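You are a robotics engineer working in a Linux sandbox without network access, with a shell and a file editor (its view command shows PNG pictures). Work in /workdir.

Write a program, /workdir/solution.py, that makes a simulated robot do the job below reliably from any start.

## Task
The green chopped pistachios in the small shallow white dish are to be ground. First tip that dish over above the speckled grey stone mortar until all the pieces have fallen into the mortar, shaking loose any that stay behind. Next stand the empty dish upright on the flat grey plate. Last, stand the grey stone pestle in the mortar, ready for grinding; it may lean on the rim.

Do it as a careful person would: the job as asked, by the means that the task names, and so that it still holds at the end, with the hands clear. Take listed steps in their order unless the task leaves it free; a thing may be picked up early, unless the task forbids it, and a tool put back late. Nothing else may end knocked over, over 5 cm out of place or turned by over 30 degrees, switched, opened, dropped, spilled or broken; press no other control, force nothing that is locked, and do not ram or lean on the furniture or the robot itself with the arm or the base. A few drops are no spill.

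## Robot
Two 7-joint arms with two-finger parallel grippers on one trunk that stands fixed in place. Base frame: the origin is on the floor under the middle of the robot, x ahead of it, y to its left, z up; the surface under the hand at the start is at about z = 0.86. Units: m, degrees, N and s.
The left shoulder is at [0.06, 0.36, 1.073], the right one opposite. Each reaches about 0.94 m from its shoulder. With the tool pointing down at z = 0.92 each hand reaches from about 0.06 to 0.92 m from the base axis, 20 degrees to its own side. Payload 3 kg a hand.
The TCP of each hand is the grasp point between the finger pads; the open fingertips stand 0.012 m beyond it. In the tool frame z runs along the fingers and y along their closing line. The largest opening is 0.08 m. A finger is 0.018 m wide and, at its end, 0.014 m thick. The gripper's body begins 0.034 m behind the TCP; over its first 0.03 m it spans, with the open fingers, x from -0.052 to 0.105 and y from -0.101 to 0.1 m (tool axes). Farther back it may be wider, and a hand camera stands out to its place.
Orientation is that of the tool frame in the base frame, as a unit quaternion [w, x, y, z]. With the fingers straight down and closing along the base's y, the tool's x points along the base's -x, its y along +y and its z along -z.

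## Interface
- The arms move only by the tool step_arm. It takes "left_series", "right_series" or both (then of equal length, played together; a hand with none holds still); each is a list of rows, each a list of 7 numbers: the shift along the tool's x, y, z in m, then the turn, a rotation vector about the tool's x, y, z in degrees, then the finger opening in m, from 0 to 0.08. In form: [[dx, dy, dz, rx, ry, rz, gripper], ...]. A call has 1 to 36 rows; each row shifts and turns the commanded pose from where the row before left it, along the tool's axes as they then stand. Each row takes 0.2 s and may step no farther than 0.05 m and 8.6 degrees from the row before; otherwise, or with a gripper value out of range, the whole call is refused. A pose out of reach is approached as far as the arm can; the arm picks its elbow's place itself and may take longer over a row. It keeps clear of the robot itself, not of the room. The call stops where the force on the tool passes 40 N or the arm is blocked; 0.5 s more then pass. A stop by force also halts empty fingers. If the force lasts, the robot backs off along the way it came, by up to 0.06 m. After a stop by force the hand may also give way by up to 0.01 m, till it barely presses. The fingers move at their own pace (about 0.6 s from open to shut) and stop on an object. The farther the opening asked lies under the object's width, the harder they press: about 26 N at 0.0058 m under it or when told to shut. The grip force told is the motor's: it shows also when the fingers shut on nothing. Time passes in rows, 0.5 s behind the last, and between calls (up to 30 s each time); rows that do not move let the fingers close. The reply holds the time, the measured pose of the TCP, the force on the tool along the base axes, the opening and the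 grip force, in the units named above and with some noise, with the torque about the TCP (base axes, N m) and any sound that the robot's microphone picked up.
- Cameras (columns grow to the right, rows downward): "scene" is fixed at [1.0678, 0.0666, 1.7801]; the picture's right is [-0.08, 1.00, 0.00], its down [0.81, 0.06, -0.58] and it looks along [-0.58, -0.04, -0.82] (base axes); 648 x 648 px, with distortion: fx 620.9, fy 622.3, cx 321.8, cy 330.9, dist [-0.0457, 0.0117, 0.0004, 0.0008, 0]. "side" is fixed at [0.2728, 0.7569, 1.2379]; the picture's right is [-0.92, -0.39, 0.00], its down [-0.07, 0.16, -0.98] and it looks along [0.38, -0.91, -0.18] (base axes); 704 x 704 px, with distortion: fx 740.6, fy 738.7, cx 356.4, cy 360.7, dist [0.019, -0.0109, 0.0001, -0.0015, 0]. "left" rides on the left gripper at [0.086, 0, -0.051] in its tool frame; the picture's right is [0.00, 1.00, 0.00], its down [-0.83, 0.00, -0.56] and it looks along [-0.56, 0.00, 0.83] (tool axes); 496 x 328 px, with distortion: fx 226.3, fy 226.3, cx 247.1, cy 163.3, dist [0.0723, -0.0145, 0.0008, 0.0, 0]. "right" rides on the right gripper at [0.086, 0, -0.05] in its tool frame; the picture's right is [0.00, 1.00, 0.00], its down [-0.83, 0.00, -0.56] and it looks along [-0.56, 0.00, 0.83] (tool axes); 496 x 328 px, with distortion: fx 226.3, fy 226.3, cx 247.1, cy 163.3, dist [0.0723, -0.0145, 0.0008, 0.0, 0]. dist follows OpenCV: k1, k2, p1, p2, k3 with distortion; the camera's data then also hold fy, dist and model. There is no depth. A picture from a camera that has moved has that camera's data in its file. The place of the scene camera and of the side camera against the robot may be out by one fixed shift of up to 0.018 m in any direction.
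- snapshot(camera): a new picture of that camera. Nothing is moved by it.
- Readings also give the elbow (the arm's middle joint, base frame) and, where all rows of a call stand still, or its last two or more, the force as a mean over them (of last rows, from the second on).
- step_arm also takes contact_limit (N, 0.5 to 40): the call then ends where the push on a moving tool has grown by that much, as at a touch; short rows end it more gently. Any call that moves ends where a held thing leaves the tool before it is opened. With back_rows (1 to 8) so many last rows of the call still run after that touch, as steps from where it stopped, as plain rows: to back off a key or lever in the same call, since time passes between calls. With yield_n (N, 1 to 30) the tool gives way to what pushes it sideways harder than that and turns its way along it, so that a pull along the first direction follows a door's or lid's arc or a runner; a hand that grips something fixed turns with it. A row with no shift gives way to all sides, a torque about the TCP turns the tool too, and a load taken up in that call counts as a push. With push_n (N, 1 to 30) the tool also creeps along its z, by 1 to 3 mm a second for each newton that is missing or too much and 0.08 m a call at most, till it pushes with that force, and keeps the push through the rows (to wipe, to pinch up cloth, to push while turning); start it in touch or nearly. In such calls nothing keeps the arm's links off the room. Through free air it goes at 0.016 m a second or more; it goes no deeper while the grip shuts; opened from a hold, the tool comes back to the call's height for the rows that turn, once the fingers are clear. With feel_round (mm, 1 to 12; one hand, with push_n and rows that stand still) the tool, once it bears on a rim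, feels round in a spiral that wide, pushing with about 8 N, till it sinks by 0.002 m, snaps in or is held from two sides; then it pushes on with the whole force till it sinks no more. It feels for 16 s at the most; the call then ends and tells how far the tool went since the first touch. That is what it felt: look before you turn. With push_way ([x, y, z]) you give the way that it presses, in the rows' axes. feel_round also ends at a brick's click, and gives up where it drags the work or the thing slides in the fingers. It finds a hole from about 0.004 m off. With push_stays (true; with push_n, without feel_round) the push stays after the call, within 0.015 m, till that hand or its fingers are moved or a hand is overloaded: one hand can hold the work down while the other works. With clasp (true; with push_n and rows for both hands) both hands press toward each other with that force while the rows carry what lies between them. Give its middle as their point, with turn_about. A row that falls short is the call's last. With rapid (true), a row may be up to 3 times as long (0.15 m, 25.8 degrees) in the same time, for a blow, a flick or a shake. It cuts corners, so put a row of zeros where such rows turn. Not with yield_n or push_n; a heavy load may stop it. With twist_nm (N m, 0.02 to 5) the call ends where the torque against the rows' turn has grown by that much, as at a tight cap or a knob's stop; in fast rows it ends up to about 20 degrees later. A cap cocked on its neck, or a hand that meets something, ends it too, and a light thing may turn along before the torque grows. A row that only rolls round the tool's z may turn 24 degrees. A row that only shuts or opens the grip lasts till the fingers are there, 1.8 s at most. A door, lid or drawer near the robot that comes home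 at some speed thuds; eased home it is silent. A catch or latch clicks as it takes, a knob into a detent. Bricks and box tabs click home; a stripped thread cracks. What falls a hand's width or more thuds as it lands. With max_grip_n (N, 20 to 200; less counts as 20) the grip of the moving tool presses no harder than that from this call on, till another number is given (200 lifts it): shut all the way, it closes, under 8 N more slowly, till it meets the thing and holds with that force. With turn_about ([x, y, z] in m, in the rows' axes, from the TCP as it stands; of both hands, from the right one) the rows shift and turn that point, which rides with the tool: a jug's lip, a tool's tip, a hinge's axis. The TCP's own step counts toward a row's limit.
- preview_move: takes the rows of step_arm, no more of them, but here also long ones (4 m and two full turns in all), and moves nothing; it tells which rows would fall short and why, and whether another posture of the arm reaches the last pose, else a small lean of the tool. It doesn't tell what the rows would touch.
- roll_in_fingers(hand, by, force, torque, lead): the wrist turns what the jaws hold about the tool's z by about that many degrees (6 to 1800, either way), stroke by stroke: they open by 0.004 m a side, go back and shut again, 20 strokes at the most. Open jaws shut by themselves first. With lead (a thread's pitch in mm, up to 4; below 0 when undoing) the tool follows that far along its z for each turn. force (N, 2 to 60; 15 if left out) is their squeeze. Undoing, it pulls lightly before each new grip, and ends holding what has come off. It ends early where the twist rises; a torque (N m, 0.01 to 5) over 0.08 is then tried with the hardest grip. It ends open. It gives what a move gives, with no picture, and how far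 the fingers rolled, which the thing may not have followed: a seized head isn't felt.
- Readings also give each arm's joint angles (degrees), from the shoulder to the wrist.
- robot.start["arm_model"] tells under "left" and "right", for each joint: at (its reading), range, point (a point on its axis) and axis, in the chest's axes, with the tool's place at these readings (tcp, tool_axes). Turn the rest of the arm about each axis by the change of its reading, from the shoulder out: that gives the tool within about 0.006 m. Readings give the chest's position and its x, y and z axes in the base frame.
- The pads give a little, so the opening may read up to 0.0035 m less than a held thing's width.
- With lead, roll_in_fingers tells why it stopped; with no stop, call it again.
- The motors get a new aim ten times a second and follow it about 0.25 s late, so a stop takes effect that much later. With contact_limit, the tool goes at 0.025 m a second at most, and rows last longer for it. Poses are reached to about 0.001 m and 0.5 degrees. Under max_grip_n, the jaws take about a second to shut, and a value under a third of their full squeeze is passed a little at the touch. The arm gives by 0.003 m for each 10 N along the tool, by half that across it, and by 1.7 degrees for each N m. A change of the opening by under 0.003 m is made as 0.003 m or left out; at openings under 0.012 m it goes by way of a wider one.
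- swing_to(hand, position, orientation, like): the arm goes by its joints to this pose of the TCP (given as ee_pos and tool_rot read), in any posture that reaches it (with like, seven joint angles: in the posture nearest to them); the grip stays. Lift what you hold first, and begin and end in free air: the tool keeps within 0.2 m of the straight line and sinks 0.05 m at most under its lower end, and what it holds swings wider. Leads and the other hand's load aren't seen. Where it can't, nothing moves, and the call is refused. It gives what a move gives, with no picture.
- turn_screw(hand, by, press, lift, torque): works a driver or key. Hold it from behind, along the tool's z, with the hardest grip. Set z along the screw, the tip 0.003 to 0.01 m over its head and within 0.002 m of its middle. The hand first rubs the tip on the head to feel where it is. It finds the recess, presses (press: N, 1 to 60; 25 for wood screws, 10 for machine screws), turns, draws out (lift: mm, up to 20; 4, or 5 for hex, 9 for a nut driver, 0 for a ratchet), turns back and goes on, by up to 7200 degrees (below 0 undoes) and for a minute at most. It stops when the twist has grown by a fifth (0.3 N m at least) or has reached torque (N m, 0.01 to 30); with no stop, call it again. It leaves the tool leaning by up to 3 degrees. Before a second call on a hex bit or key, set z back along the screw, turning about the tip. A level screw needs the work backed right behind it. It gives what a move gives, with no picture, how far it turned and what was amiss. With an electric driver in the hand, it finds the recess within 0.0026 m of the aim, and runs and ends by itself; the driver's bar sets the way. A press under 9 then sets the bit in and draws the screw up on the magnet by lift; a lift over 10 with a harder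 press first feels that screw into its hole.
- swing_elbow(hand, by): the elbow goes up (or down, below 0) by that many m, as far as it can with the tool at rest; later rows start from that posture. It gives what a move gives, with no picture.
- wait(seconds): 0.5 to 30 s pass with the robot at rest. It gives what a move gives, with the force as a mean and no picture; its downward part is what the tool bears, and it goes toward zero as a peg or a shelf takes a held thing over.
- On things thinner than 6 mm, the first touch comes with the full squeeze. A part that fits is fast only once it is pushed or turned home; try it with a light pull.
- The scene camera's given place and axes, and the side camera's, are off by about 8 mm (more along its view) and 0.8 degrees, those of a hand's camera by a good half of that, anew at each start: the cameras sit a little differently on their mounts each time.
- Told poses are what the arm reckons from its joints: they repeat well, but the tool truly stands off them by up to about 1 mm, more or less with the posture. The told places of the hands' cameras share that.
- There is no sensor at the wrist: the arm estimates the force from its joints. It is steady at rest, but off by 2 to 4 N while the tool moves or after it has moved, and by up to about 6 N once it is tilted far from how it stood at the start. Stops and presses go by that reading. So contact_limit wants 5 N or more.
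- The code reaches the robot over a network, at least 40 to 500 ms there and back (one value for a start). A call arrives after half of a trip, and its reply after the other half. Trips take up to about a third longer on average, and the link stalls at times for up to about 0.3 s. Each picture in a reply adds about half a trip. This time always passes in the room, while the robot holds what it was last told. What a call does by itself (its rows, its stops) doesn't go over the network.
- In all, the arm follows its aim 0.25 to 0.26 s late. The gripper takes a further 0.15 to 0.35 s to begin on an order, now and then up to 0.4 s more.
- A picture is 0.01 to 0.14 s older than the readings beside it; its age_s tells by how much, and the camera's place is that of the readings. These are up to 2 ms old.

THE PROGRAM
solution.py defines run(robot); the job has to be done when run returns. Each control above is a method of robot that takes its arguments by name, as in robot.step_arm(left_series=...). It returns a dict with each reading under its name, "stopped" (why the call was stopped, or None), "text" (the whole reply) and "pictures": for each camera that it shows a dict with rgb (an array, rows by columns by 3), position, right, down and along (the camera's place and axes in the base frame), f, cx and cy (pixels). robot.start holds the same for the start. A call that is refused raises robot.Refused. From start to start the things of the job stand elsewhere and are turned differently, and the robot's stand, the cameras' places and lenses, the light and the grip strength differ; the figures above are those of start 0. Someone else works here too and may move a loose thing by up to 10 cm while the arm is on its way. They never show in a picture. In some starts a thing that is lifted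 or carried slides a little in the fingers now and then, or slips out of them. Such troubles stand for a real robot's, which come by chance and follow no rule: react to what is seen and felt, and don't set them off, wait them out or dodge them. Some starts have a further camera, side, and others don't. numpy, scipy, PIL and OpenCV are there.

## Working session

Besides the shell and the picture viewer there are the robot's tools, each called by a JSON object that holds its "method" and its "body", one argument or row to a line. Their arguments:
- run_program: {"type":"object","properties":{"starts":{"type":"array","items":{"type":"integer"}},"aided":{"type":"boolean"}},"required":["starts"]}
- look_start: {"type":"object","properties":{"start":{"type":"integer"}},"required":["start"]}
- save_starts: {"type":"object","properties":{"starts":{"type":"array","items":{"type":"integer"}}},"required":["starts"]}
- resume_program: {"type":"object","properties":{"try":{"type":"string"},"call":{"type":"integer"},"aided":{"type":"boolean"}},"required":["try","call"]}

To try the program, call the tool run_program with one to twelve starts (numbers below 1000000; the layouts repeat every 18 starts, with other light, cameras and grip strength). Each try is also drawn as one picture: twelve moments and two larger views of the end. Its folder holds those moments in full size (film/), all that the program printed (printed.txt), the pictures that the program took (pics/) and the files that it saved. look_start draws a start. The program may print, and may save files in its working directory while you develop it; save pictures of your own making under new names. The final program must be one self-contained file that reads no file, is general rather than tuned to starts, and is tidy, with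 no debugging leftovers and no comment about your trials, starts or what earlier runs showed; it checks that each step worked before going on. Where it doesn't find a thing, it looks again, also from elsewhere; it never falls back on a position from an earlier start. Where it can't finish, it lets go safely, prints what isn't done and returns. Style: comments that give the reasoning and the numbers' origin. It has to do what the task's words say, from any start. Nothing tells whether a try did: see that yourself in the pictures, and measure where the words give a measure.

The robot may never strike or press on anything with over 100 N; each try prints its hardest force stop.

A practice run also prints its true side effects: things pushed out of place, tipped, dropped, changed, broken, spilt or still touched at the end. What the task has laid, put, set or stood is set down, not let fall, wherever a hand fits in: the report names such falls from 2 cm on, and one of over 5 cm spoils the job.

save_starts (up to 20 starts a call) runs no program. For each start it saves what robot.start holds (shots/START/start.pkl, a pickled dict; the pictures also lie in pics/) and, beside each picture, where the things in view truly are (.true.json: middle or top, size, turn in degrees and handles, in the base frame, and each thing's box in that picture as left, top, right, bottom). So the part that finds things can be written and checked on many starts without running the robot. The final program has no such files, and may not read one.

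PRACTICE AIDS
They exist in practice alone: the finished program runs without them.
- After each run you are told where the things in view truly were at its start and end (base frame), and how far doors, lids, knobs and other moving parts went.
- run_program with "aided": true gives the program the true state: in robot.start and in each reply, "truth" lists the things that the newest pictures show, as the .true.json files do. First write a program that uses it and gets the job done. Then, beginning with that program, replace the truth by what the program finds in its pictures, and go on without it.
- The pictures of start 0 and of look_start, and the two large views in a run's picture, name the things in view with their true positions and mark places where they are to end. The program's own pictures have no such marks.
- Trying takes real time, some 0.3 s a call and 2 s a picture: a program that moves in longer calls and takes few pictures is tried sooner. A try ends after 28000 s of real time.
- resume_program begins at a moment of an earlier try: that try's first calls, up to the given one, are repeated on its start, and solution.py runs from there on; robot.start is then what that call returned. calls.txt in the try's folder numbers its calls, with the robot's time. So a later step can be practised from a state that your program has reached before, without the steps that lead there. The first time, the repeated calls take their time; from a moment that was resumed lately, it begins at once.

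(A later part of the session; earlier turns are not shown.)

```bash
cd /workdir; sed -n 330,720p src/e_job.py
```

```text
class Job(Workplace):

    def __init__(self, robot):
        super().__init__(robot)
        self.pours = self.regrips = self.slides = self.pinches = 0
        self.empty = self.inspected = False
        self.hope = np.ones(CELLS.shape[:2])    # of getting a piece up from each cell; it sinks with each try
        self.fallen = set()                     # things that slipped out and have not been set down since
        self.in_vain = []                       # (arm, name) for each time that an arm got nowhere with a thing
        self.way_up = None                      # the tool path by which the held thing was taken

    def tools(self, goal, paths, in_hand=None):
        """The tool poses that take the held thing along paths to a goal."""
        return self.at[goal] @ paths @ inv(self.in_hand if in_hand is None else in_hand)

    def outlook(self, arm, name, grip, goal, paths):
        """Cost of the best path on to a goal, if the thing is taken with this grip."""
        return np.min(self.rate(arm, self.tools(goal, paths, inv(grip)), 0.01, goal, gone=name) + makeshift(paths))

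    def take(self, hold, outlook, **details):
        """Pick a thing up with the arm and grip that suit both its place and the outlook on what comes next."""
        name, ideal = hold.name, hold.grips[0]
        paths = np.array([hold.paths(grip, **details) for grip in hold.grips])
        options = []
        for arm in self.arms:
            rated = self.rate(arm, self.at[name] @ np.concatenate(paths), hold.opening, name).reshape(paths.shape[:2])
            for grip, choices, costs in zip(hold.grips, paths, rated):
                if np.isfinite(costs.min()):
                    askew = angle_between(grip[:3, 2], ideal[:3, 2]) + np.degrees(np.arccos(min(abs(grip[:3, 1] @ ideal[:3, 1]), 1)))
                    # The camera sees most of a pestle from its thin end.
                    costs = costs + outlook(arm, grip) + 0.03 * askew + 0.5 * (name == 'pestle' and grip[0, 0] < 0)
                    costs += 5 * self.in_vain.count((arm, name))
                    options += [(cost, arm, self.at[name] @ path, grip, path) for cost, path in zip(costs, choices)]
        # Every second in the fingers is a chance to slip, so the idle arm makes way beforehand.
        _, arm, _, grip, path = self.set_out(options, well_aside=True)
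        arm.grip(hold.opening)
        for pace in (STEADY, GENTLE):
            self.check(name, self.view(arm))
            arm.go(self.at[name] @ path[1], pace)
        self.doubted.add(name)
        path = self.at[name] @ path
        if arm.move(path[2], GENTLE, contact_limit=TOUCH + 2) and norm((arm.pose - path[2])[:3, 3]) > 0.003:
            self.stopped_at.append(arm.pose)
            raise Trouble(f'the hand was stopped on its way to the {name}')
        arm.grip(0.0, max_grip_n=hold.squeeze)
        if hold is BY_RIM:
            path = self.better_pinch(arm, path)
        self.bulb_felt = hold is BY_THIN_END and arm.width > hold.widths[1]
        if self.bulb_felt:
            self.at[name] = self.at[name] @ inv(RESTING[name]) @ spin(UP, 180) @ RESTING[name]
        if not hold.widths[0] < arm.width < hold.widths[1]:
            raise Trouble(f'the grip on the {name} reads {arm.width:.4f} m')
        self.doubted.discard(name)
        self.holder, self.hold, self.way_up = arm, hold, path
        self.as_taken = self.in_hand = inv(hold.settled(grip))
        self.pestle_raised |= hold is BY_THIN_END
        arm.go(path[3:], GENTLE)

    def better_pinch(self, arm, path):
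        """Pinch again higher if a fingertip is wedged in the bend, or half a flat on; gives the path so changed."""
        dish = self.at['dish']
        for low, high, choices in ((BY_RIM.widths[1], 0.012, lambda: [path @ back(0.002)]),
                                   (BY_RIM.widths[0], ASTRIDE, lambda: (dish @ spin(UP, [FLAT / 2, -FLAT / 2]) @ inv(dish))[:, None] @ path)):
            if low < arm.width < high:
                paths = np.array(choices())
                costs = self.rate(arm, paths[:, 2:], BY_RIM.opening, 'dish', joints=arm.joints)
                if np.isfinite(costs.min()):
                    path = paths[costs.argmin()]
                    arm.grip(BY_RIM.opening)
                    arm.go(path[2], GENTLE)
                    arm.grip(0.0)
        return path

    def check_pinch(self):
        """A dish is not safe to pour from once it has rolled onto a flat, or slid by nearly half of the pads' 0.012 m."""
        slide = (carried(self.in_hand, -DISH_R * X[None]) - carried(self.as_taken, -DISH_R * X[None]))[0, 2]
        if self.regrips < 4 and (slide > 0.005 or self.holder.width < ON_FLAT):
            self.regrips += 1
            raise BadGrip('the dish has shifted in the fingers')

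    def check_swing(self):
        """See how the raised pestle sits in the fingers, while it shows against the table and not against the mortar."""
        arm = self.holder
        self.in_hand = fit_held_pestle(self.check_grip().without([hull('mortar', self.at['mortar'])], 0.5), arm.pose, self.as_taken)
        if angle_between(self.in_hand[:3, 0], self.as_taken[:3, 0]) > 30:
            raise BadGrip('the pestle has not swung upright')

    def carry(self, goal, paths):
        """Bring the held thing to the start of the best of these paths, and give that path."""
        tools = self.tools(goal, paths)
        costs = self.rate(self.holder, tools, self.holder.width, goal) + makeshift(paths)
        costs += TURNING * norm(rotation_vector(tools[:, 0] @ inv(self.holder.aim)), axis=1)
        return self.set_out(zip(costs, itertools.repeat(self.holder), tools, paths))[3]

    def lower(self, goal, place, leeway):
        """Down till the held thing is felt to stand, or has gone by the leeway beyond where it should."""
        target = self.tools(goal, place)
        self.holder.move(shift(unit((target - self.holder.aim)[:3, 3]) * leeway) @ target, FEELING, contact_limit=TOUCH)
        if self.slipped():
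            raise Trouble(f'the {self.held} has slipped out')
        above = (self.holder.pose - target)[2, 3]
        if above > leeway + 0.011:
            self.doubted |= {goal} & COLUMNS.keys()
            raise Trouble(f'the {self.held} touched something {above:.3f} m too high')

    def release(self):
        arm, hold = self.holder, self.hold
        self.at[hold.name] = arm.pose @ self.in_hand
        self.doubted.add(hold.name)
        self.fallen.discard(hold.name)
        self.holder = self.hold = None
        arm.grip(hold.opening)
        arm.move(arm.aim @ back(0.05), (0.01, 3))
        arm.go(arm.raised(arm.aim, max(self.travel_height(arm), arm.aim[2, 3] + 0.03)), STEADY)
        return arm

    def let_go(self, for_reach):
        """Put back what has only just been lifted.  Else the dish goes to a bare spot: near, or within both arms' reach."""
        arm = self.holder
        if self.held == 'dish' and (for_reach or not np.allclose(arm.aim, self.way_up[-1], atol=0.02)):
            way = apart(CELLS, (arm.aim @ self.in_hand)[:3, 3])
            reach = self.reach(CELLS, np.max).clip(0.72)
            worth = 5 * (self.room(CELLS).clip(max=0.10) - blur(self.litter, 0.04 / CELL)) - (reach + 0.2 * way if for_reach else way)
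            self.at['spot'] = shift(CELLS.reshape(-1, 3)[worth.argmax()])
            self.lower('spot', self.carry('spot', settings()[:, 1:])[-1], 0.003)
            self.release()
        elif self.held:
            # Till the thing is down, the hand makes up for how it has shifted in the fingers.
            way_down = self.way_up[:1:-1].copy()
            way_down[:3] = way_down[:3] @ self.as_taken @ inv(self.in_hand)
            self.set_out([(0, arm, way_down)])
            arm.move(way_down, GENTLE, contact_limit=2 * TOUCH)
            self.in_hand = inv(arm.pose) @ self.at[self.held]
            self.release()

    def edge_risks(self, points):
        """For each row of points on which a thing may fall: a cost of 1 for every 0.01 m too near the table's edge."""
        return 100 * (EDGE_ROOM - cell_values(self.inland, points).min(1, keepdims=True)).clip(0)

    def spill_risks(self, places):
        """For the dish, lifted at these places by each side: the cost of the table's edge, and of a spill out of reach.

        Should the pinch give and catch again, pieces fly over the far lip and land 0.06 to 0.12 m from the middle.
        Upright fingers reach the table to 0.79 m from a shoulder, leaning ones to 0.85 m.
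        """
        spots = carried(places[:, None] @ YAWS[:, 0], np.concatenate([way * heading(np.arange(-30.0, 31, 15)) for way in (0.065, 0.09, 0.115)]))
        lost = np.maximum(ramp(self.reach(spots), 0.79, 0.85), ramp(self.room(spots, 'dish'), 0.035, 0.005)).mean(-1)
        return 10 * lost + self.edge_risks(carried(places, DISH_R * heading(np.arange(0.0, 360, 30))))

    def fall_risks(self, places):
        """For the pestle, raised at these places: the cost of the table's edge, and of too little room.

        Should it slip, it topples in the plane of its swing, with its middle up to 0.09 m behind or 0.14 m ahead of
        the bulb's place, and may then bounce and roll.
        """
        return self.edge_risks(carried(places, np.outer([-0.09, 0.14], X))) + 2 * np.exp(-self.room_round('pestle', places)[:, None] / 0.03)

    def taking_costs(self, hold, places, limit=np.inf):
        """How ill these places suit the taking of a thing.  Reach is not worked out where the risk alone is over the limit."""
        risks = self.spill_risks(places) if hold is BY_RIM else self.fall_risks(places)
        costs = risks.min(1)
        paths = np.concatenate([hold.paths(grip) for grip in hold.grips])
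        for index in np.flatnonzero(costs < limit):
            rated = np.array([self.rate(arm, places[index] @ paths, hold.opening, gone=hold.name) for arm in self.arms])
            costs[index] = np.min(risks[index] + rated.reshape(-1, risks.shape[1]).clip(max=NO_REACH))
        return costs

    def slide(self, hold, next_hold, gain):
        """Draw a thing over bare table to a place from which taking it costs less by at least the gain."""
        name, start = hold.name, self.at[hold.name]
        ways = start @ np.array([between(LEVEL, slide @ LEVEL, [0.25, 0.5, 0.75, 1]) for slide in hold.slides]) @ inv(LEVEL)
        slides = hold.slides[self.room_round(name, ways).min(1) >= min(self.room_round(name, start) - 0.002, 0.015)]
        limit = self.taking_costs(next_hold, start[None])[0] - gain
        costs = self.taking_costs(next_hold, start @ slides, limit)
        # Held by the bulb, the pestle trails its thin end on the table, so it can only be pulled.
        pulling = np.where((angle_between(slides[:, :3, 3], -X) < 35) & (np.abs(twist(slides)) < 1), 1, np.inf)
        order = np.argsort(costs)[:np.sum(costs < limit)]
        for first in range(0, len(order), 20):
            some = order[first:first + 20]
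            with contextlib.suppress(OutOfReach):
                self.take(hold, lambda arm, grip: costs[some] + (pulling[some] if name == 'pestle' and grip[0, 3] < PESTLE_BALANCE / 2 else 0),
                          slides=slides[some])
                self.slides += 1
                return self.release()
        raise OutOfReach(f'the {name} cannot be brought to a better place')

    def pour(self):
        if not self.held:
            if self.slides < 2 and self.offset('dish', 'plate') > PLATE_R:
                with contextlib.suppress(OutOfReach):
                    return self.slide(BY_NEAR_SIDE, BY_RIM, SLIDE_GAIN)
            self.take(BY_RIM, lambda arm, grip: self.spill_risks(self.at['dish'][None])[0] + self.outlook(arm, 'dish', grip, 'mortar', pourings())
                      + min(self.outlook(arm, 'dish', grip, 'plate', platings()), 5))
            self.slides = 0
        arm = self.holder
        self.check_grip()
        self.check_pinch()
        path = self.carry('mortar', pourings())
        self.check('mortar', self.check_grip())
        self.check_pinch()
        self.tipped = True
        arm.go(self.tools('mortar', path), [STEADY] * FALLING + [TRICKLING] * (len(path) - FALLING))
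        self.pours += 1
        for stroke in (*SHAKES, None):
            self.empty = green_area(self.check_grip(), arm.pose @ self.in_hand) < ONE_PIECE
            if self.empty or not stroke:
                break
            # Straight up and down, so that what comes loose falls into the mortar.
            arm.play(shift(np.outer([stroke, 0] * 4, UP)) @ self.tools('mortar', path[-1]))
        # The dish is righted the rest of the way as it is carried off.
        arm.go(self.tools('mortar', path[:FALLING - 2:-1]), BRISK)

    def pinch_up(self, spot):
        """Take what lies between the open fingers round a spot, and put it into the dish."""
        paths = shift(spot) @ pickings()
        swept = carried(paths[:, -1], lattice([-0.005, 0, 0.005], np.arange(-0.03, 0.031, CELL), [0]))
        costs = 0.1 * angle_between(paths[:, -1, :3, 2], -UP) - 0.3 * cell_values(self.litter, swept).sum(1)
        _, arm, path = self.set_out(option for arm in self.arms for option in zip(costs + self.rate(arm, paths, SWEEP), itertools.repeat(arm), paths))
        arm.grip(SWEEP)
        arm.go(path[-1] @ back(0.008), STEADY)
        arm.move(path[-1], FEELING, contact_limit=2 * TOUCH)
        # Shut any farther, the jaws would squirt the pieces out.
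        arm.grip(PIECE - 0.0004)
        arm.go([path[-1] @ back(0.01), path[0]], [FEELING, STEADY])
        self.view(arm)
        paths = shift(self.at['dish'][:3, 3]) @ YAWS @ np.array(reaching(DOWN))
        costs = self.rate(arm, paths, BY_RIM.opening, 'dish') + TURNING * norm(rotation_vector(paths[:, 0] @ inv(arm.aim)), axis=1)
        path = self.set_out(zip(costs, itertools.repeat(arm), paths))[2]
        self.check('dish', self.view(arm))
        arm.go(pose(path[-1, :3, :3], self.at['dish'][:3, 3]), STEADY)
        arm.grip(BY_RIM.opening)
        arm.go(path[0], STEADY)
        self.empty, self.pours = False, 0

    def gather(self):
        """Spilt pieces go back into the dish, the thickest patch first, to be poured in their turn."""
        if self.held:
            return self.let_go(for_reach=True)
        while self.pinches < PINCHES and np.sum(self.litter * self.hope) > STRAYS / 2:
            spot = CELLS.reshape(-1, 3)[blur(self.litter * self.hope, 1.5).argmax()]
            near = apart(CELLS, spot) < 0.012
            self.hope[near] *= 0.7
            try:
                self.pinch_up(spot)
                self.pinches += 1
            except OutOfReach:
                self.hope[near] = 0

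    def stand_dish(self):
        if not self.held:
            self.take(BY_RIM, lambda arm, grip: min(self.outlook(arm, 'dish', grip, 'plate', platings()), 50))
        path = self.carry('plate', platings())
        self.check('plate', self.check_grip())
        self.holder.go(self.tools('plate', path[1]), STEADY)
        self.lower('plate', path[2], 0.003)
        view = self.view(self.release())
        self.doubted.add('plate')
        # From above, the whole inside shows.
        self.check('dish', view)
        self.doubted.discard('dish')
        self.empty = green_area(view, self.at['dish']) < ONE_PIECE

    def stand_pestle(self):
        if not self.held and self.at['pestle'][2, 0] > 0.5:
            self.take(BY_TOP, lambda arm, grip: self.outlook(arm, 'pestle', grip, 'mortar', standings()))
        elif not self.held:
            if self.slides < 3:
                with contextlib.suppress(OutOfReach):
                    return self.slide(BY_ANY_PART, BY_THIN_END, SLIDE_GAIN)
            try:
                self.take(BY_THIN_END, lambda arm, grip: self.outlook(arm, 'pestle', swung(grip), 'mortar', standings()))
            except OutOfReach:
                return self.slide(BY_ANY_PART, BY_THIN_END, -np.inf)
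            self.slides = 0
            self.check_swing()
            self.holder.grip(0.0, max_grip_n=FULL_SQUEEZE)
        arm = self.holder
        path = self.carry('mortar', standings())
        self.check('mortar', self.check_grip())
        arm.go(self.tools('mortar', path[:2]), [STEADY, GENTLE], contact_limit=TOUCH)
        self.check('mortar', self.check_grip())
        arm.go(self.tools('mortar', path[1:3]), GENTLE)
        # Pieces under the bulb, and how far the pestle has slid in the fingers, are hard to see: so much leeway.
        self.lower('mortar', path[3], 0.010)
        self.release()

    def inspect(self):
        """With the hands clear, look at everything once more, and so from another side."""
        self.retire()
        self.doubted |= RESTING.keys()
        self.inspected = True

    def dish_on_plate(self):
        """The plate's flat floor is 0.055 m in radius.  A dish that has merely fallen onto it has not been stood there."""
        return self.held != 'dish' and self.offset('dish', 'plate') < 0.045 and 'dish' not in self.fallen

    def pestle_stands(self):
        return self.held != 'pestle' and self.offset('pestle', 'mortar') < MORTAR_BORE and self.at['pestle'][2, 0] > 0.5

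    def next_step(self):
        if not self.empty and self.pours < POURS:
            return self.pour
        # Once the pestle may be in the mortar, nothing more can be poured.
        if np.sum(self.litter * self.hope) > STRAYS and self.pinches < PINCHES and not self.pestle_raised:
            return self.gather
        if not self.dish_on_plate():
            return self.stand_dish
        return self.inspect if self.pestle_stands() else self.stand_pestle

    def recover(self, trouble):
        """Back out of a step that went wrong."""
        if self.holder and not isinstance(trouble, BadGrip):
            self.holder.grip(0.0)               # right after a slip, the fingers are still closing
        if self.slipped():
            self.at[self.held] = self.holder.pose @ self.in_hand
            self.doubted.add(self.held)
            self.fallen.add(self.held)
            self.holder = self.hold = None
        if self.hold and self.hold.slides is not None:
            self.release()
        for arm in self.arms:
            if arm is not self.holder and arm.aim[2, 3] < PASSAGE:
                arm.grip(min(max(arm.opening, arm.width + 0.015), OPEN))
                arm.move(arm.aim @ back(PASSAGE + 0.03 - arm.aim[2, 3]), STEADY)
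        if isinstance(trouble, OutOfReach):
            self.in_vain.append((self.holder, self.held))
        if isinstance(trouble, BadGrip):
            self.let_go(isinstance(trouble, OutOfReach))
        elif arm := self.holder:
            if self.held == 'dish':
                dish = arm.aim @ self.in_hand
                arm.move(pose(turn(UP, twist(dish)), dish[:3, 3] + UP * 0.01) @ inv(self.in_hand), STEADY)
            arm.move(arm.raised(arm.aim, self.travel_height(arm)), STEADY)
        if isinstance(trouble, OutOfReach):
            self.retire()

    def retire(self):
        """Empty hands go back to where they began; where they hinder each other, they first draw apart."""
        for arm in self.arms * 2:
            if arm is not self.holder:
                arm.swing_home()
                if not arm.at_home() and arm.aim[2, 3] > self.travel_height(arm):
                    arm.move(shift(0.1 * unit((arm.aim - self.other(arm).aim)[:3, 3] * [1, 1, 0])) @ arm.aim, STEADY)

    def work(self):
        self.survey()
        last = None
        for _ in range(ROUNDS):
            try:
                if last:
                    self.recover(last)
                last = None
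                for name in sorted(self.doubted):
                    self.locate(name)
                step = self.next_step()
                if step == self.inspect and self.inspected:
                    return
                self.inspected = False
                step()
            except Trouble as trouble:
                print(f'Trying again: {trouble}.')
                last = trouble
        raise Failure('too many steps went wrong')

    def abandon(self):
        """Put down what is held: in a good place if that can be done, else on whatever is under it."""
        try:
            self.recover(BadGrip())
        except Trouble:
            if self.holder:
                self.holder.move(shift(UP * (TABLE + 0.02 - self.holder.aim[2, 3])) @ self.holder.aim, GENTLE, contact_limit=TOUCH)
                with contextlib.suppress(Trouble):
                    self.release()


def run(robot):
    job = Job(robot)
    try:
        job.work()
    except (Failure, Trouble) as failure:
        print(f'Giving up: {failure}.')
        job.abandon()
    job.retire()
    undone = [words for done, words in ((job.empty, 'the dish is not empty'),
                                        (job.litter.sum() <= STRAYS, 'some pistachios lie on the table'),
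                                        (job.dish_on_plate() and 'dish' not in job.doubted, 'the dish is not on the plate'),
                                        (job.pestle_stands() and 'pestle' not in job.doubted, 'the pestle does not stand in the mortar'))
              if not done]
    print(f'Not done: {"; ".join(undone)}.' if undone else 'The job is done.')
```

```bash
cd /workdir; cat src/c_arm.py; cat dev/aid.py
```

```text
# ---------------------------------------------------------------- the arms

# The hand as balls (x, y, z, radius) in the tool frame, from the gripper's data and the arm's looks.
FINGER = np.array([(0, 0.007, 0.003, 0.010), (0, 0.009, -0.010, 0.011), (0, 0.018, -0.026, 0.012)])
FINGERS = 2 * len(FINGER)
GAP = lattice((-0.012, 0.012), (-0.006, 0.006), (-0.006, 0.014))      # a box round what the shut fingertips may hold
HAND = np.array([(0, y, -0.066, 0.033) for y in (-0.072, -0.036, 0, 0.036, 0.072)]
                + [(0, -0.086, -0.050, 0.017), (0, 0.086, -0.050, 0.017), (-0.034, 0, -0.054, 0.024),
                   (0.090, 0, -0.059, 0.026), (0.050, 0, -0.080, 0.016),                      # camera and its stalk
                   (0, 0, -0.130, 0.070), (0, 0, -0.190, 0.055), (0, 0, -0.250, 0.052)])      # wrist
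# The forearm: (share of the way from wrist to elbow, offset toward the robot's middle, radius).
FOREARM = np.array([(0, -0.005, 0.055), (0, 0.075, 0.058), (0.22, 0.080, 0.045), (0.45, 0.045, 0.065),
                    (0.70, 0, 0.070), (1, 0, 0.100)])

CAMERA, WRIST = np.array([0.086, 0, -0.051]), np.array([0, 0, -0.21])
SIGHT_ANGLE = -28                               # about the tool's y: the middle of the view that the fingers leave free
SIGHT = turn(Y, SIGHT_ANGLE) @ UP
EASY_REACH = 0.74                               # from shoulder to wrist; the arm is straight at 0.80
DOWN = pose(np.diag([-1.0, 1.0, -1.0]))         # the tool pointing straight down
OPEN = 0.08
BRISK, STEADY, GENTLE, FEELING = (0.045, 8.2), (0.02, 6), (0.006, 3), (0.003, 3)     # paces: m and degrees a row of 0.2 s
LIGHT_SQUEEZE, FULL_SQUEEZE = 20, 200           # N; the least and the greatest limit that the grip takes
TOUCH = 7                                       # N; the force reading is off by up to 4 N while the arm moves


class Trouble(Exception):
    """A step did not go as planned.  It is tried again from what can then be seen."""


class BadGrip(Trouble):
    """What is held has to be put down and taken anew."""


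class OutOfReach(BadGrip):
    """No arm can get there as things stand."""


class Failure(Exception):
    """The job cannot be finished."""


class Arm:
    """One arm: a model of it to plan with, and its moves."""

    def __init__(self, robot, side):
        self.robot, self.side = robot, side
        model = robot.start['arm_model'][side]
        chest = pose(np.transpose(robot.start['chest axes']), robot.start['chest position'])
        self.axes = unit(model['axis'] @ chest[:3, :3].T)
        self.points = carried(chest, np.array(model['point']))
        self.tool = chest @ pose(Rotation.from_matrix(np.transpose(model['tool_axes'])).as_matrix(), model['tcp'])
        self.zero = np.array(model['at'])
        self.low, self.high = np.array(model['range']).T
        # The arm is stretched where joint 4 reads 26, and the wrist loses a freedom where joint 6 reads 0.
        self.low[[3, 5]] = 27, 6
        self.shoulder = self.points[0]
        self.inward = -np.sign(self.shoulder[1])
        self.note(robot.start)
        self.aim = self.pose                    # rows count from the commanded pose, not the measured one
        self.opening = min(self.width, OPEN)
        self.rest = self.pose
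        self.aside = shift(self.shoulder + [0.24, -0.34 * self.inward, 0.20]) @ DOWN
        self.camera_shift = np.zeros(3)

    def note(self, reply):
        quaternion = np.roll(reply[self.side + '_tool_rot'], -1)
        self.pose = pose(Rotation.from_quat(quaternion).as_matrix(), reply[self.side + '_ee_pos'])
        self.joints = np.array(reply[self.side + '_joint angles'])
        self.width = reply[self.side + '_width']

    def links(self, joints):
        """How each link has moved since the start, for joint angles (..., 7)."""
        rotations = turn(self.axes, joints - self.zero)
        steps = pose(rotations, self.points - (rotations @ self.points[..., None])[..., 0])
        return np.stack(list(itertools.accumulate(np.moveaxis(steps, -3, 0), np.matmul)), -3)

    def solve(self, goals, joints, rounds):
        """Joint angles for tool poses by damped least squares, and how far each misses (0.2 m count as 1 rad).

        Joint 3 stays, and so the elbow stays up; the real arm, which may also swing its elbow, can do no less.
        """
        for _ in range(rounds):
            links = self.links(joints)
            tool = links[:, -1] @ self.tool
            miss = np.hstack([(goals - tool)[:, :3, 3], 0.2 * np.radians(rotation_vector(goals @ inv(tool)))])
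            axes = (links[..., :3, :3] @ self.axes[..., None])[..., 0]
            levers = tool[:, None, :3, 3] - carried(links, self.points[:, None])[..., 0, :]
            effect = np.concatenate([np.cross(axes, levers), 0.2 * axes], -1)
            effect[:, 2] = 0
            step = np.degrees(effect @ np.linalg.solve(np.swapaxes(effect, 1, 2) @ effect + 1e-4 * np.eye(6), miss[..., None]))[..., 0]
            joints = joints + step / np.maximum(np.abs(step).max(1, keepdims=True) / 25, 1)
            joints[:, :6] = np.clip(joints[:, :6], self.low[:6], self.high[:6])
        return joints, norm(miss, axis=1)

    def postures(self, paths, joints=None):
        """Joint angles along tool paths (n x k poses), and a cost for each that grows near the joints' limits."""
        if joints is None:
            joints = np.tile(self.zero * [1, 1, 0, 1, 0, 1, 1], (len(paths), 1))
            seed = self.links(joints[:1])[0, -1] @ self.tool
            joints[:, 6] += twist(inv(seed) @ paths[:, 0]) * np.sign(self.axes[6] @ self.tool[:3, 2])
            joints, _ = self.solve(paths[:, 0], joints, 10)
            middle = (self.low[6] + self.high[6]) / 2
            joints[:, 6] = (joints[:, 6] - middle + 180) % 360 - 180 + middle
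        else:
            joints = np.tile(joints, (len(paths), 1))
        postures, costs = [], np.zeros(len(paths))
        for goals in np.swapaxes(paths, 0, 1):
            joints, miss = self.solve(goals, joints, 7)
            margin = np.minimum(joints - self.low, self.high - joints).min(1)
            costs = np.maximum(costs, np.where((miss > 0.001) | (margin < 0), np.inf, np.exp(-margin.clip(0) / 15) + 3 * np.exp(-margin.clip(0) / 8)))
            postures.append(joints)
        return np.stack(postures, 1), costs

    def balls(self, joints, opening):
        """The hand and forearm as centres (..., m, 3) and radii (m); the fingers come first."""
        finger = FINGER + [0, opening / 2, 0, 0]
        hand = np.concatenate([finger, finger * [1, -1, 1, 1], HAND])
        links = self.links(joints)
        elbow = carried(links[..., 3, :, :], self.points[3:4])
        wrist = carried(links[..., 4, :, :], self.points[5:6])
        inward = links[..., 4, None, :3, :3] @ self.axes[5] * self.inward
        forearm = wrist + FOREARM[:, :1] * (elbow - wrist) + FOREARM[:, 1:2] * inward
        return (np.concatenate([carried(links[..., 6, :, :] @ self.tool, hand[:, :3]), forearm], -2),
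                np.concatenate([hand[:, 3], FOREARM[:, 2]]))

    def body(self):
        """The balls as the arm now stands; the measured pose takes the model's error out."""
        centres, radii = self.balls(self.joints, self.width)
        return carried(self.pose @ inv(self.links(self.joints)[-1] @ self.tool), centres), radii

    def raised(self, place, height):
        """A pose brought up to a height, and as much nearer as eases an arm that is close to being stretched."""
        rise = UP * max(height - place[2, 3], 0)
        wrist = carried(place, WRIST[None])[0] - self.shoulder
        level = np.sqrt(max(norm(wrist) - 0.012, EASY_REACH) ** 2 - (wrist + rise)[2] ** 2)
        return shift(rise - unit(wrist * [1, 1, 0]) * max(norm(wrist[:2]) - level, 0)) @ place

    def ways_to(self, goal, height):
        """Ways to a pose, at no less than a height unless it is right by.

        They turn about the vertical in either sense: the first two evenly, the others late, when a tipped hand is righted.
        """
        right_by = apart(goal[:3, 3], self.aim[:3, 3]) < 0.02 and norm(rotation_vector(goal @ inv(self.aim))) < 15
        start, end = [place if right_by else self.raised(place, height) for place in (self.aim, goal)]
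        fractions = np.linspace(0, 1, 10)
        short = twist(end @ inv(start))
        ways = []
        for lateness, angle in itertools.product((1, 3), (short, short - np.copysign(360, short))):
            way = between(start, pose(turn(UP, -angle) @ end[:3, :3], end[:3, 3]), fractions)
            way[:, :3, :3] = turn(UP, angle * fractions ** lateness) @ way[:, :3, :3]
            ways.append(way)
        return np.array(ways)

    def rows(self, poses):
        steps = inv(np.concatenate([[self.aim], poses[:-1]])) @ poses
        return {self.side + '_series': np.column_stack([steps[:, :3, 3], rotation_vector(steps), np.full(len(steps), self.opening)]).tolist()}

    def reaches(self, poses):
        """The robot's own word on a path."""
        try:
            return 'fall short' not in self.robot.preview_move(**self.rows(poses))['text']
        except self.robot.Refused:
            return False

    def play(self, poses, **options):
        """One row for each pose; gives the reason if the arm did not get through them."""
        try:
            reply = self.robot.step_arm(**self.rows(poses), **options)
        except self.robot.Refused as refusal:
            return str(refusal)
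        self.note(reply)
        # Poses are reached to about 0.001 m and 0.5 degrees; a greater miss means that the aim is not known.
        miss = max(norm((self.pose - poses[-1])[:3, 3]) / 0.0015, norm(rotation_vector(inv(self.pose) @ poses[-1])))
        self.aim = poses[-1] if miss < 1 and not reply['stopped'] else self.pose
        return reply['stopped'] or ('it fell short' if miss > 5 else None)

    def move(self, keys, pace, **options):
        """Go through key poses in straight lines, at one pace or at one for each; gives the reason if the arm was stopped."""
        keys = np.array([self.aim, *np.reshape(keys, (-1, 4, 4))])
        steps = inv(keys[:-1]) @ keys[1:]
        rows = np.cumsum([0, *np.max(np.transpose(norm([steps[:, :3, 3], rotation_vector(steps)], axis=2)) / pace + 1e-6, 1)])
        marks = np.interp(np.linspace(0, rows[-1], int(np.ceil(rows[-1] - 0.02)) + 1)[1:], rows, range(len(keys)))
        poses = [between(keys[int(mark)], keys[int(np.ceil(mark))], [mark % 1])[0] for mark in marks]
        for first in range(0, len(poses), 36):
            stopped = self.play(np.array(poses[first:first + 36]), **options)
            if stopped:
                return stopped
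        return None

    def go(self, keys, pace, **options):
        stopped = self.move(keys, pace, **options)
        if stopped:
            raise Trouble(f'the {self.side} arm stopped: {stopped}')

    def grip(self, opening, **options):
        self.opening = opening
        self.play(self.aim[None], **options)

    def at_home(self):
        return np.abs(self.aim - self.rest).max() < 0.02

    def swing_home(self):
        """Back to the pose and posture of the start, from high enough for the swing to sink and stray."""
        if not self.at_home():
            self.move(self.raised(self.aim, 1.16), STEADY)
        if not self.at_home() and self.pose[2, 3] > 1.12:
            start = self.robot.start
            with contextlib.suppress(self.robot.Refused):
                self.note(self.robot.swing_to(hand=self.side, position=start[self.side + '_ee_pos'],
                                              orientation=start[self.side + '_tool_rot'], like=self.zero.tolist()))
                self.aim = self.pose


# ======== development wrapper: truth in place of sight, with a log
import pickle, time, sys
TRUTH = {}; LOG = []; JOB = []; CALLS = []
USE_TRUTH = USE_TRUTH_FLAG
def _take(rep):
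    for t in rep.get('truth', []) or []:
        if 'centre' in t:
            n = 'dish' if t['name'].startswith('dish') else t['name'].split()[-1]
            if n in RESTING: TRUTH[n] = t
    return rep
def true_pose(name, T=None):
    t = (T or TRUTH)[name]; c = np.array(t['centre'])
    if name == 'dish': return shift(c + UP * 0.0145)
    if name == 'pestle':
        a = unit(np.array(t['handles'][0]) - c); az = bearing(a)
        R = turn(UP, az) @ turn(Y, PESTLE_SLOPE - t['tilt'] if a[2] > .2 else PESTLE_SLOPE)
        if a[2] > .2: R = turn(UP, az) @ turn(Y, -np.degrees(np.arcsin(a[2])) - 2)
        return pose(R, c - R[:, 0] * PESTLE_MIDDLE)
    return shift(on_table(c))
CENTRE = {'dish': UP * -0.0145, 'pestle': X * PESTLE_MIDDLE, 'mortar': UP * 0.045, 'plate': UP * 0.01}
def _err(name, p): return np.round(1000 * (carried(p, CENTRE[name][None])[0] - TRUTH[name]['centre']), 1) if name in TRUTH else ''
def _tag():
    f = sys._getframe(2); tag = []
    while f.f_code.co_name not in ('run', 'work') and f.f_back:
        if f.f_code.co_name not in ('play', 'move', 'go', '<listcomp>', '<genexpr>', 'views'): tag.append(f.f_code.co_name)
        f = f.f_back
    return '<'.join(tag)
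def note(*a): CALLS.append(' '.join(map(str, a)))
class Proxy:
    def __init__(s, r): s.r = r; s.start = _take(r.start); s.Refused = r.Refused; s.t = 0
    def step_arm(s, **k):
        rep = _take(s.r.step_arm(**k)); h = 'left' if 'left_series' in k else 'right'; s.t = rep['t']; extra = ''
        if JOB and JOB[0].held in TRUTH and JOB[0].holder.side == h:
            j = JOB[0]; P = pose(Rotation.from_quat(np.roll(rep[h + '_tool_rot'], -1)).as_matrix(), rep[h + '_ee_pos'])
            extra = f'held err={_err(j.held, P @ j.in_hand)} tilt={TRUTH[j.held]["tilt"]}'
        if 'pestle' in TRUTH and 'mortar' in TRUTH and apart(TRUTH['pestle']['centre'], TRUTH['mortar']['centre']) < .06:
            c, m, hd = (np.array(v) for v in (TRUTH['pestle']['centre'], TRUTH['mortar']['centre'], TRUTH['pestle']['handles'][0]))
            extra += f' PES r={1e3 * apart(c, m):.0f} z={1e3 * (c[2] - TABLE):.0f} az={bearing(c - m):.0f} ln={angle_between(hd - c, UP):.0f} lz={bearing(hd - c):.0f}'
        note(f"t={rep['t']} {h[0]} {_tag()} n={len(k[h+'_series'])} p={rep[h+'_ee_pos']} w={rep[h+'_width']} G={rep[h+'_grip_force']} F={rep[h+'_force']} q={np.round(rep[h+'_joint angles']).astype(int)} {extra} {rep['stopped'] and rep['stopped'][:90] or ''}", [l for l in rep['text'].split('\n') if 'sound' in l or 'heard' in l] or '')
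        return rep
    def swing_to(s, **k):
        try: rep = _take(s.r.swing_to(**k))
        except s.Refused as e: note('swing refused', e); print('swing refused', e); raise
        s.t = rep['t']; note(f"t={rep['t']} swing {k['hand']} {rep['stopped']}"); return rep
    def preview_move(s, **k):
        rep = s.r.preview_move(**k)
        if 'short' in rep['text']: note('  preview', rep['text'][:200])
        return rep
    def snapshot(s, **k): return _take(s.r.snapshot(**k))
    def __getattr__(s, n): return getattr(s.r, n)
_view = Workplace.view
def view(self, arm, picture=None):
    picture = picture or self.robot.snapshot(camera=arm.side)['pictures'][arm.side]
    v = _view(self, arm, picture); JOB[:] = [self]
    v.number = len(LOG)
    LOG.append(dict(tag=_tag(), side=arm.side, picture=picture, clear=v.clear.copy(), shift=arm.camera_shift, tool=arm.pose, width=arm.width, truth=dict(TRUTH), t=self.robot.t, calls=[]))
    return v
Workplace.view = view
def _state(j): return dict(at=dict(j.at), held=j.held, holder_pose=j.holder and j.holder.pose, in_hand=j.in_hand, as_taken=j.as_taken, poured=j.tipped, pestle_put_in=j.pestle_raised)
_find = Workplace.find
def find(self, name, view, near):
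    t0 = time.process_time()
    out = ((true_pose(name), 1.0) if name in TRUTH else (np.eye(4), 0.)) if USE_TRUTH else _find(self, name, view, near)
    note(f'    find {name} #{view.number} {LOG[view.number]["side"]} q={out[1]:.2f} err={_err(name, out[0])} p={np.round(out[0][:3,3],3)} cpu={time.process_time()-t0:.1f}')
    LOG[view.number]['calls'].append(('find', name, near, _state(self), out))
    return out
Workplace.find = find
def _held(name, real):
    def fit(view, tool, as_taken):
        t0 = time.process_time(); out = (real(view, tool, as_taken), 1.0)
        if USE_TRUTH and name == 'dish': out = (shift((inv(tool) @ shift(TRUTH[name]['centre']))[:3, 3] - carried(as_taken, CENTRE[name][None])[0]) @ as_taken, 1.0)
        elif USE_TRUTH:
            t = TRUTH[name]; c = (inv(tool) @ shift(t['centre']))[:3, 3]; x = unit((carried(as_taken, X[None] * PESTLE_KNOB)[0] - c) * [1, 0, 1]); y = as_taken[:3, 1]
            out = (pose(np.c_[x, y, np.cross(x, y)], c * [1, 0, 1] - x * PESTLE_MIDDLE), 1.0)
        note(f'    held {name} #{view.number} q={out[1]:.2f} err={_err(name, tool @ out[0])} moved={np.round(1000 * (out[0] - as_taken)[:3, 3], 1)} cpu={time.process_time()-t0:.1f}')
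        LOG[view.number]['calls'].append(('held', name, None, _state(JOB[0]), out))
        return out[0]
    return fit
fit_held_dish = _held('dish', fit_held_dish); fit_held_pestle = _held('pestle', fit_held_pestle)
_green_area = green_area
def green_area(view, dish):
    out = _green_area(view, dish); note(f'    pieces #{view.number} {out:.2f}')
    LOG[view.number]['calls'].append(('pieces', 'dish', dish, _state(JOB[0]), out))
    return out
if DROP_FLAG:
    _cs = Job.check_swing
    def check_swing(self):
        _cs(self)
        if not hasattr(self, 'dropped'):
            self.dropped = True; a = self.holder
            if DROP_FLAG > 1: a.move(a.raised(a.aim, a.aim[2, 3] + DROP_FLAG / 100), STEADY)
            a.grip(0.05); a.move(a.raised(a.aim, a.aim[2, 3] + .05), STEADY); a.grip(0.0); raise Trouble('test drop')
    Job.check_swing = check_swing
if SPILL_FLAG:
    _cp = Job.check_pinch
    def check_pinch(self):
        if not hasattr(self, 'spilled'):
            self.spilled = True; a = self.holder
            a.move(a.raised(a.aim, a.aim[2, 3] + SPILL_FLAG / 100), STEADY)
            a.grip(0.02); a.move(a.raised(a.aim, a.aim[2, 3] + .05), STEADY); a.grip(0.0); raise Trouble('test drop')
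        _cp(self)
    Job.check_pinch = check_pinch
_pu = Job.pinch_up
def pinch_up(self, spot):
    n = self.litter.sum()
    try: _pu(self, spot)
    except Trouble as e: note('pinch', np.round(spot[:2], 3), e); raise
    note(f'pinch {self.pinches} at {np.round(spot[:2], 3)} litter {n:.1f} -> {self.litter.sum():.1f} hoped {np.sum(self.litter * self.hope):.1f}')
Job.pinch_up = pinch_up
_print = print
SAID = []
def print(*a):
    note(*a); SAID.append(a)
    if SAID.count(a) < 4: _print(f't={JOB[0].robot.t if JOB else 0}', *[str(x).replace('Trying again: ','').replace('; the commanded pose is now the measured one','')[:150] for x in a])
_run = run
def run(robot):
    TRUTH.clear(); LOG.clear(); CALLS.clear(); JOB.clear(); SAID.clear()
    try: _run(Proxy(robot))
    finally:
        pickle.dump(LOG, open('log.pkl', 'wb')); open('trace.txt', 'w').write('\n'.join(CALLS) + '\n')
        if JOB: pickle.dump((JOB[0].low_clutter, JOB[0].tall_clutter, JOB[0].inland), open('maps.pkl', 'wb'))
        if JOB and (JOB[0].pinches or JOB[0].litter.sum() > 1): _print('pinches', JOB[0].pinches, 'litter', round(JOB[0].litter.sum(), 1))
        if 'pestle' in TRUTH: _print('pestle lean', round(np.degrees(np.arccos(np.clip((TRUTH['pestle']['centre'][2] - .9035) / .0565, -1, 1)))), 'radial', round(1000 * apart(TRUTH['pestle']['centre'], TRUTH['mortar']['centre'])))
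_sp = Job.slide
def slide(self, hold, nxt, gain):
    n = hold.name; a = self.at[n]; c0 = self.taking_costs(nxt, a[None])[0]
    try: _sp(self, hold, nxt, gain)
    except OutOfReach: note(f'no slide {n}: cost {c0:.1f}'); raise
    b = self.at[n]; note(f'slide {n} gain {gain}: cost {c0:.1f} -> {self.taking_costs(nxt, b[None])[0]:.1f} {a[:2, 3].round(2)} -> {b[:2, 3].round(2)}')
Job.slide = slide
```

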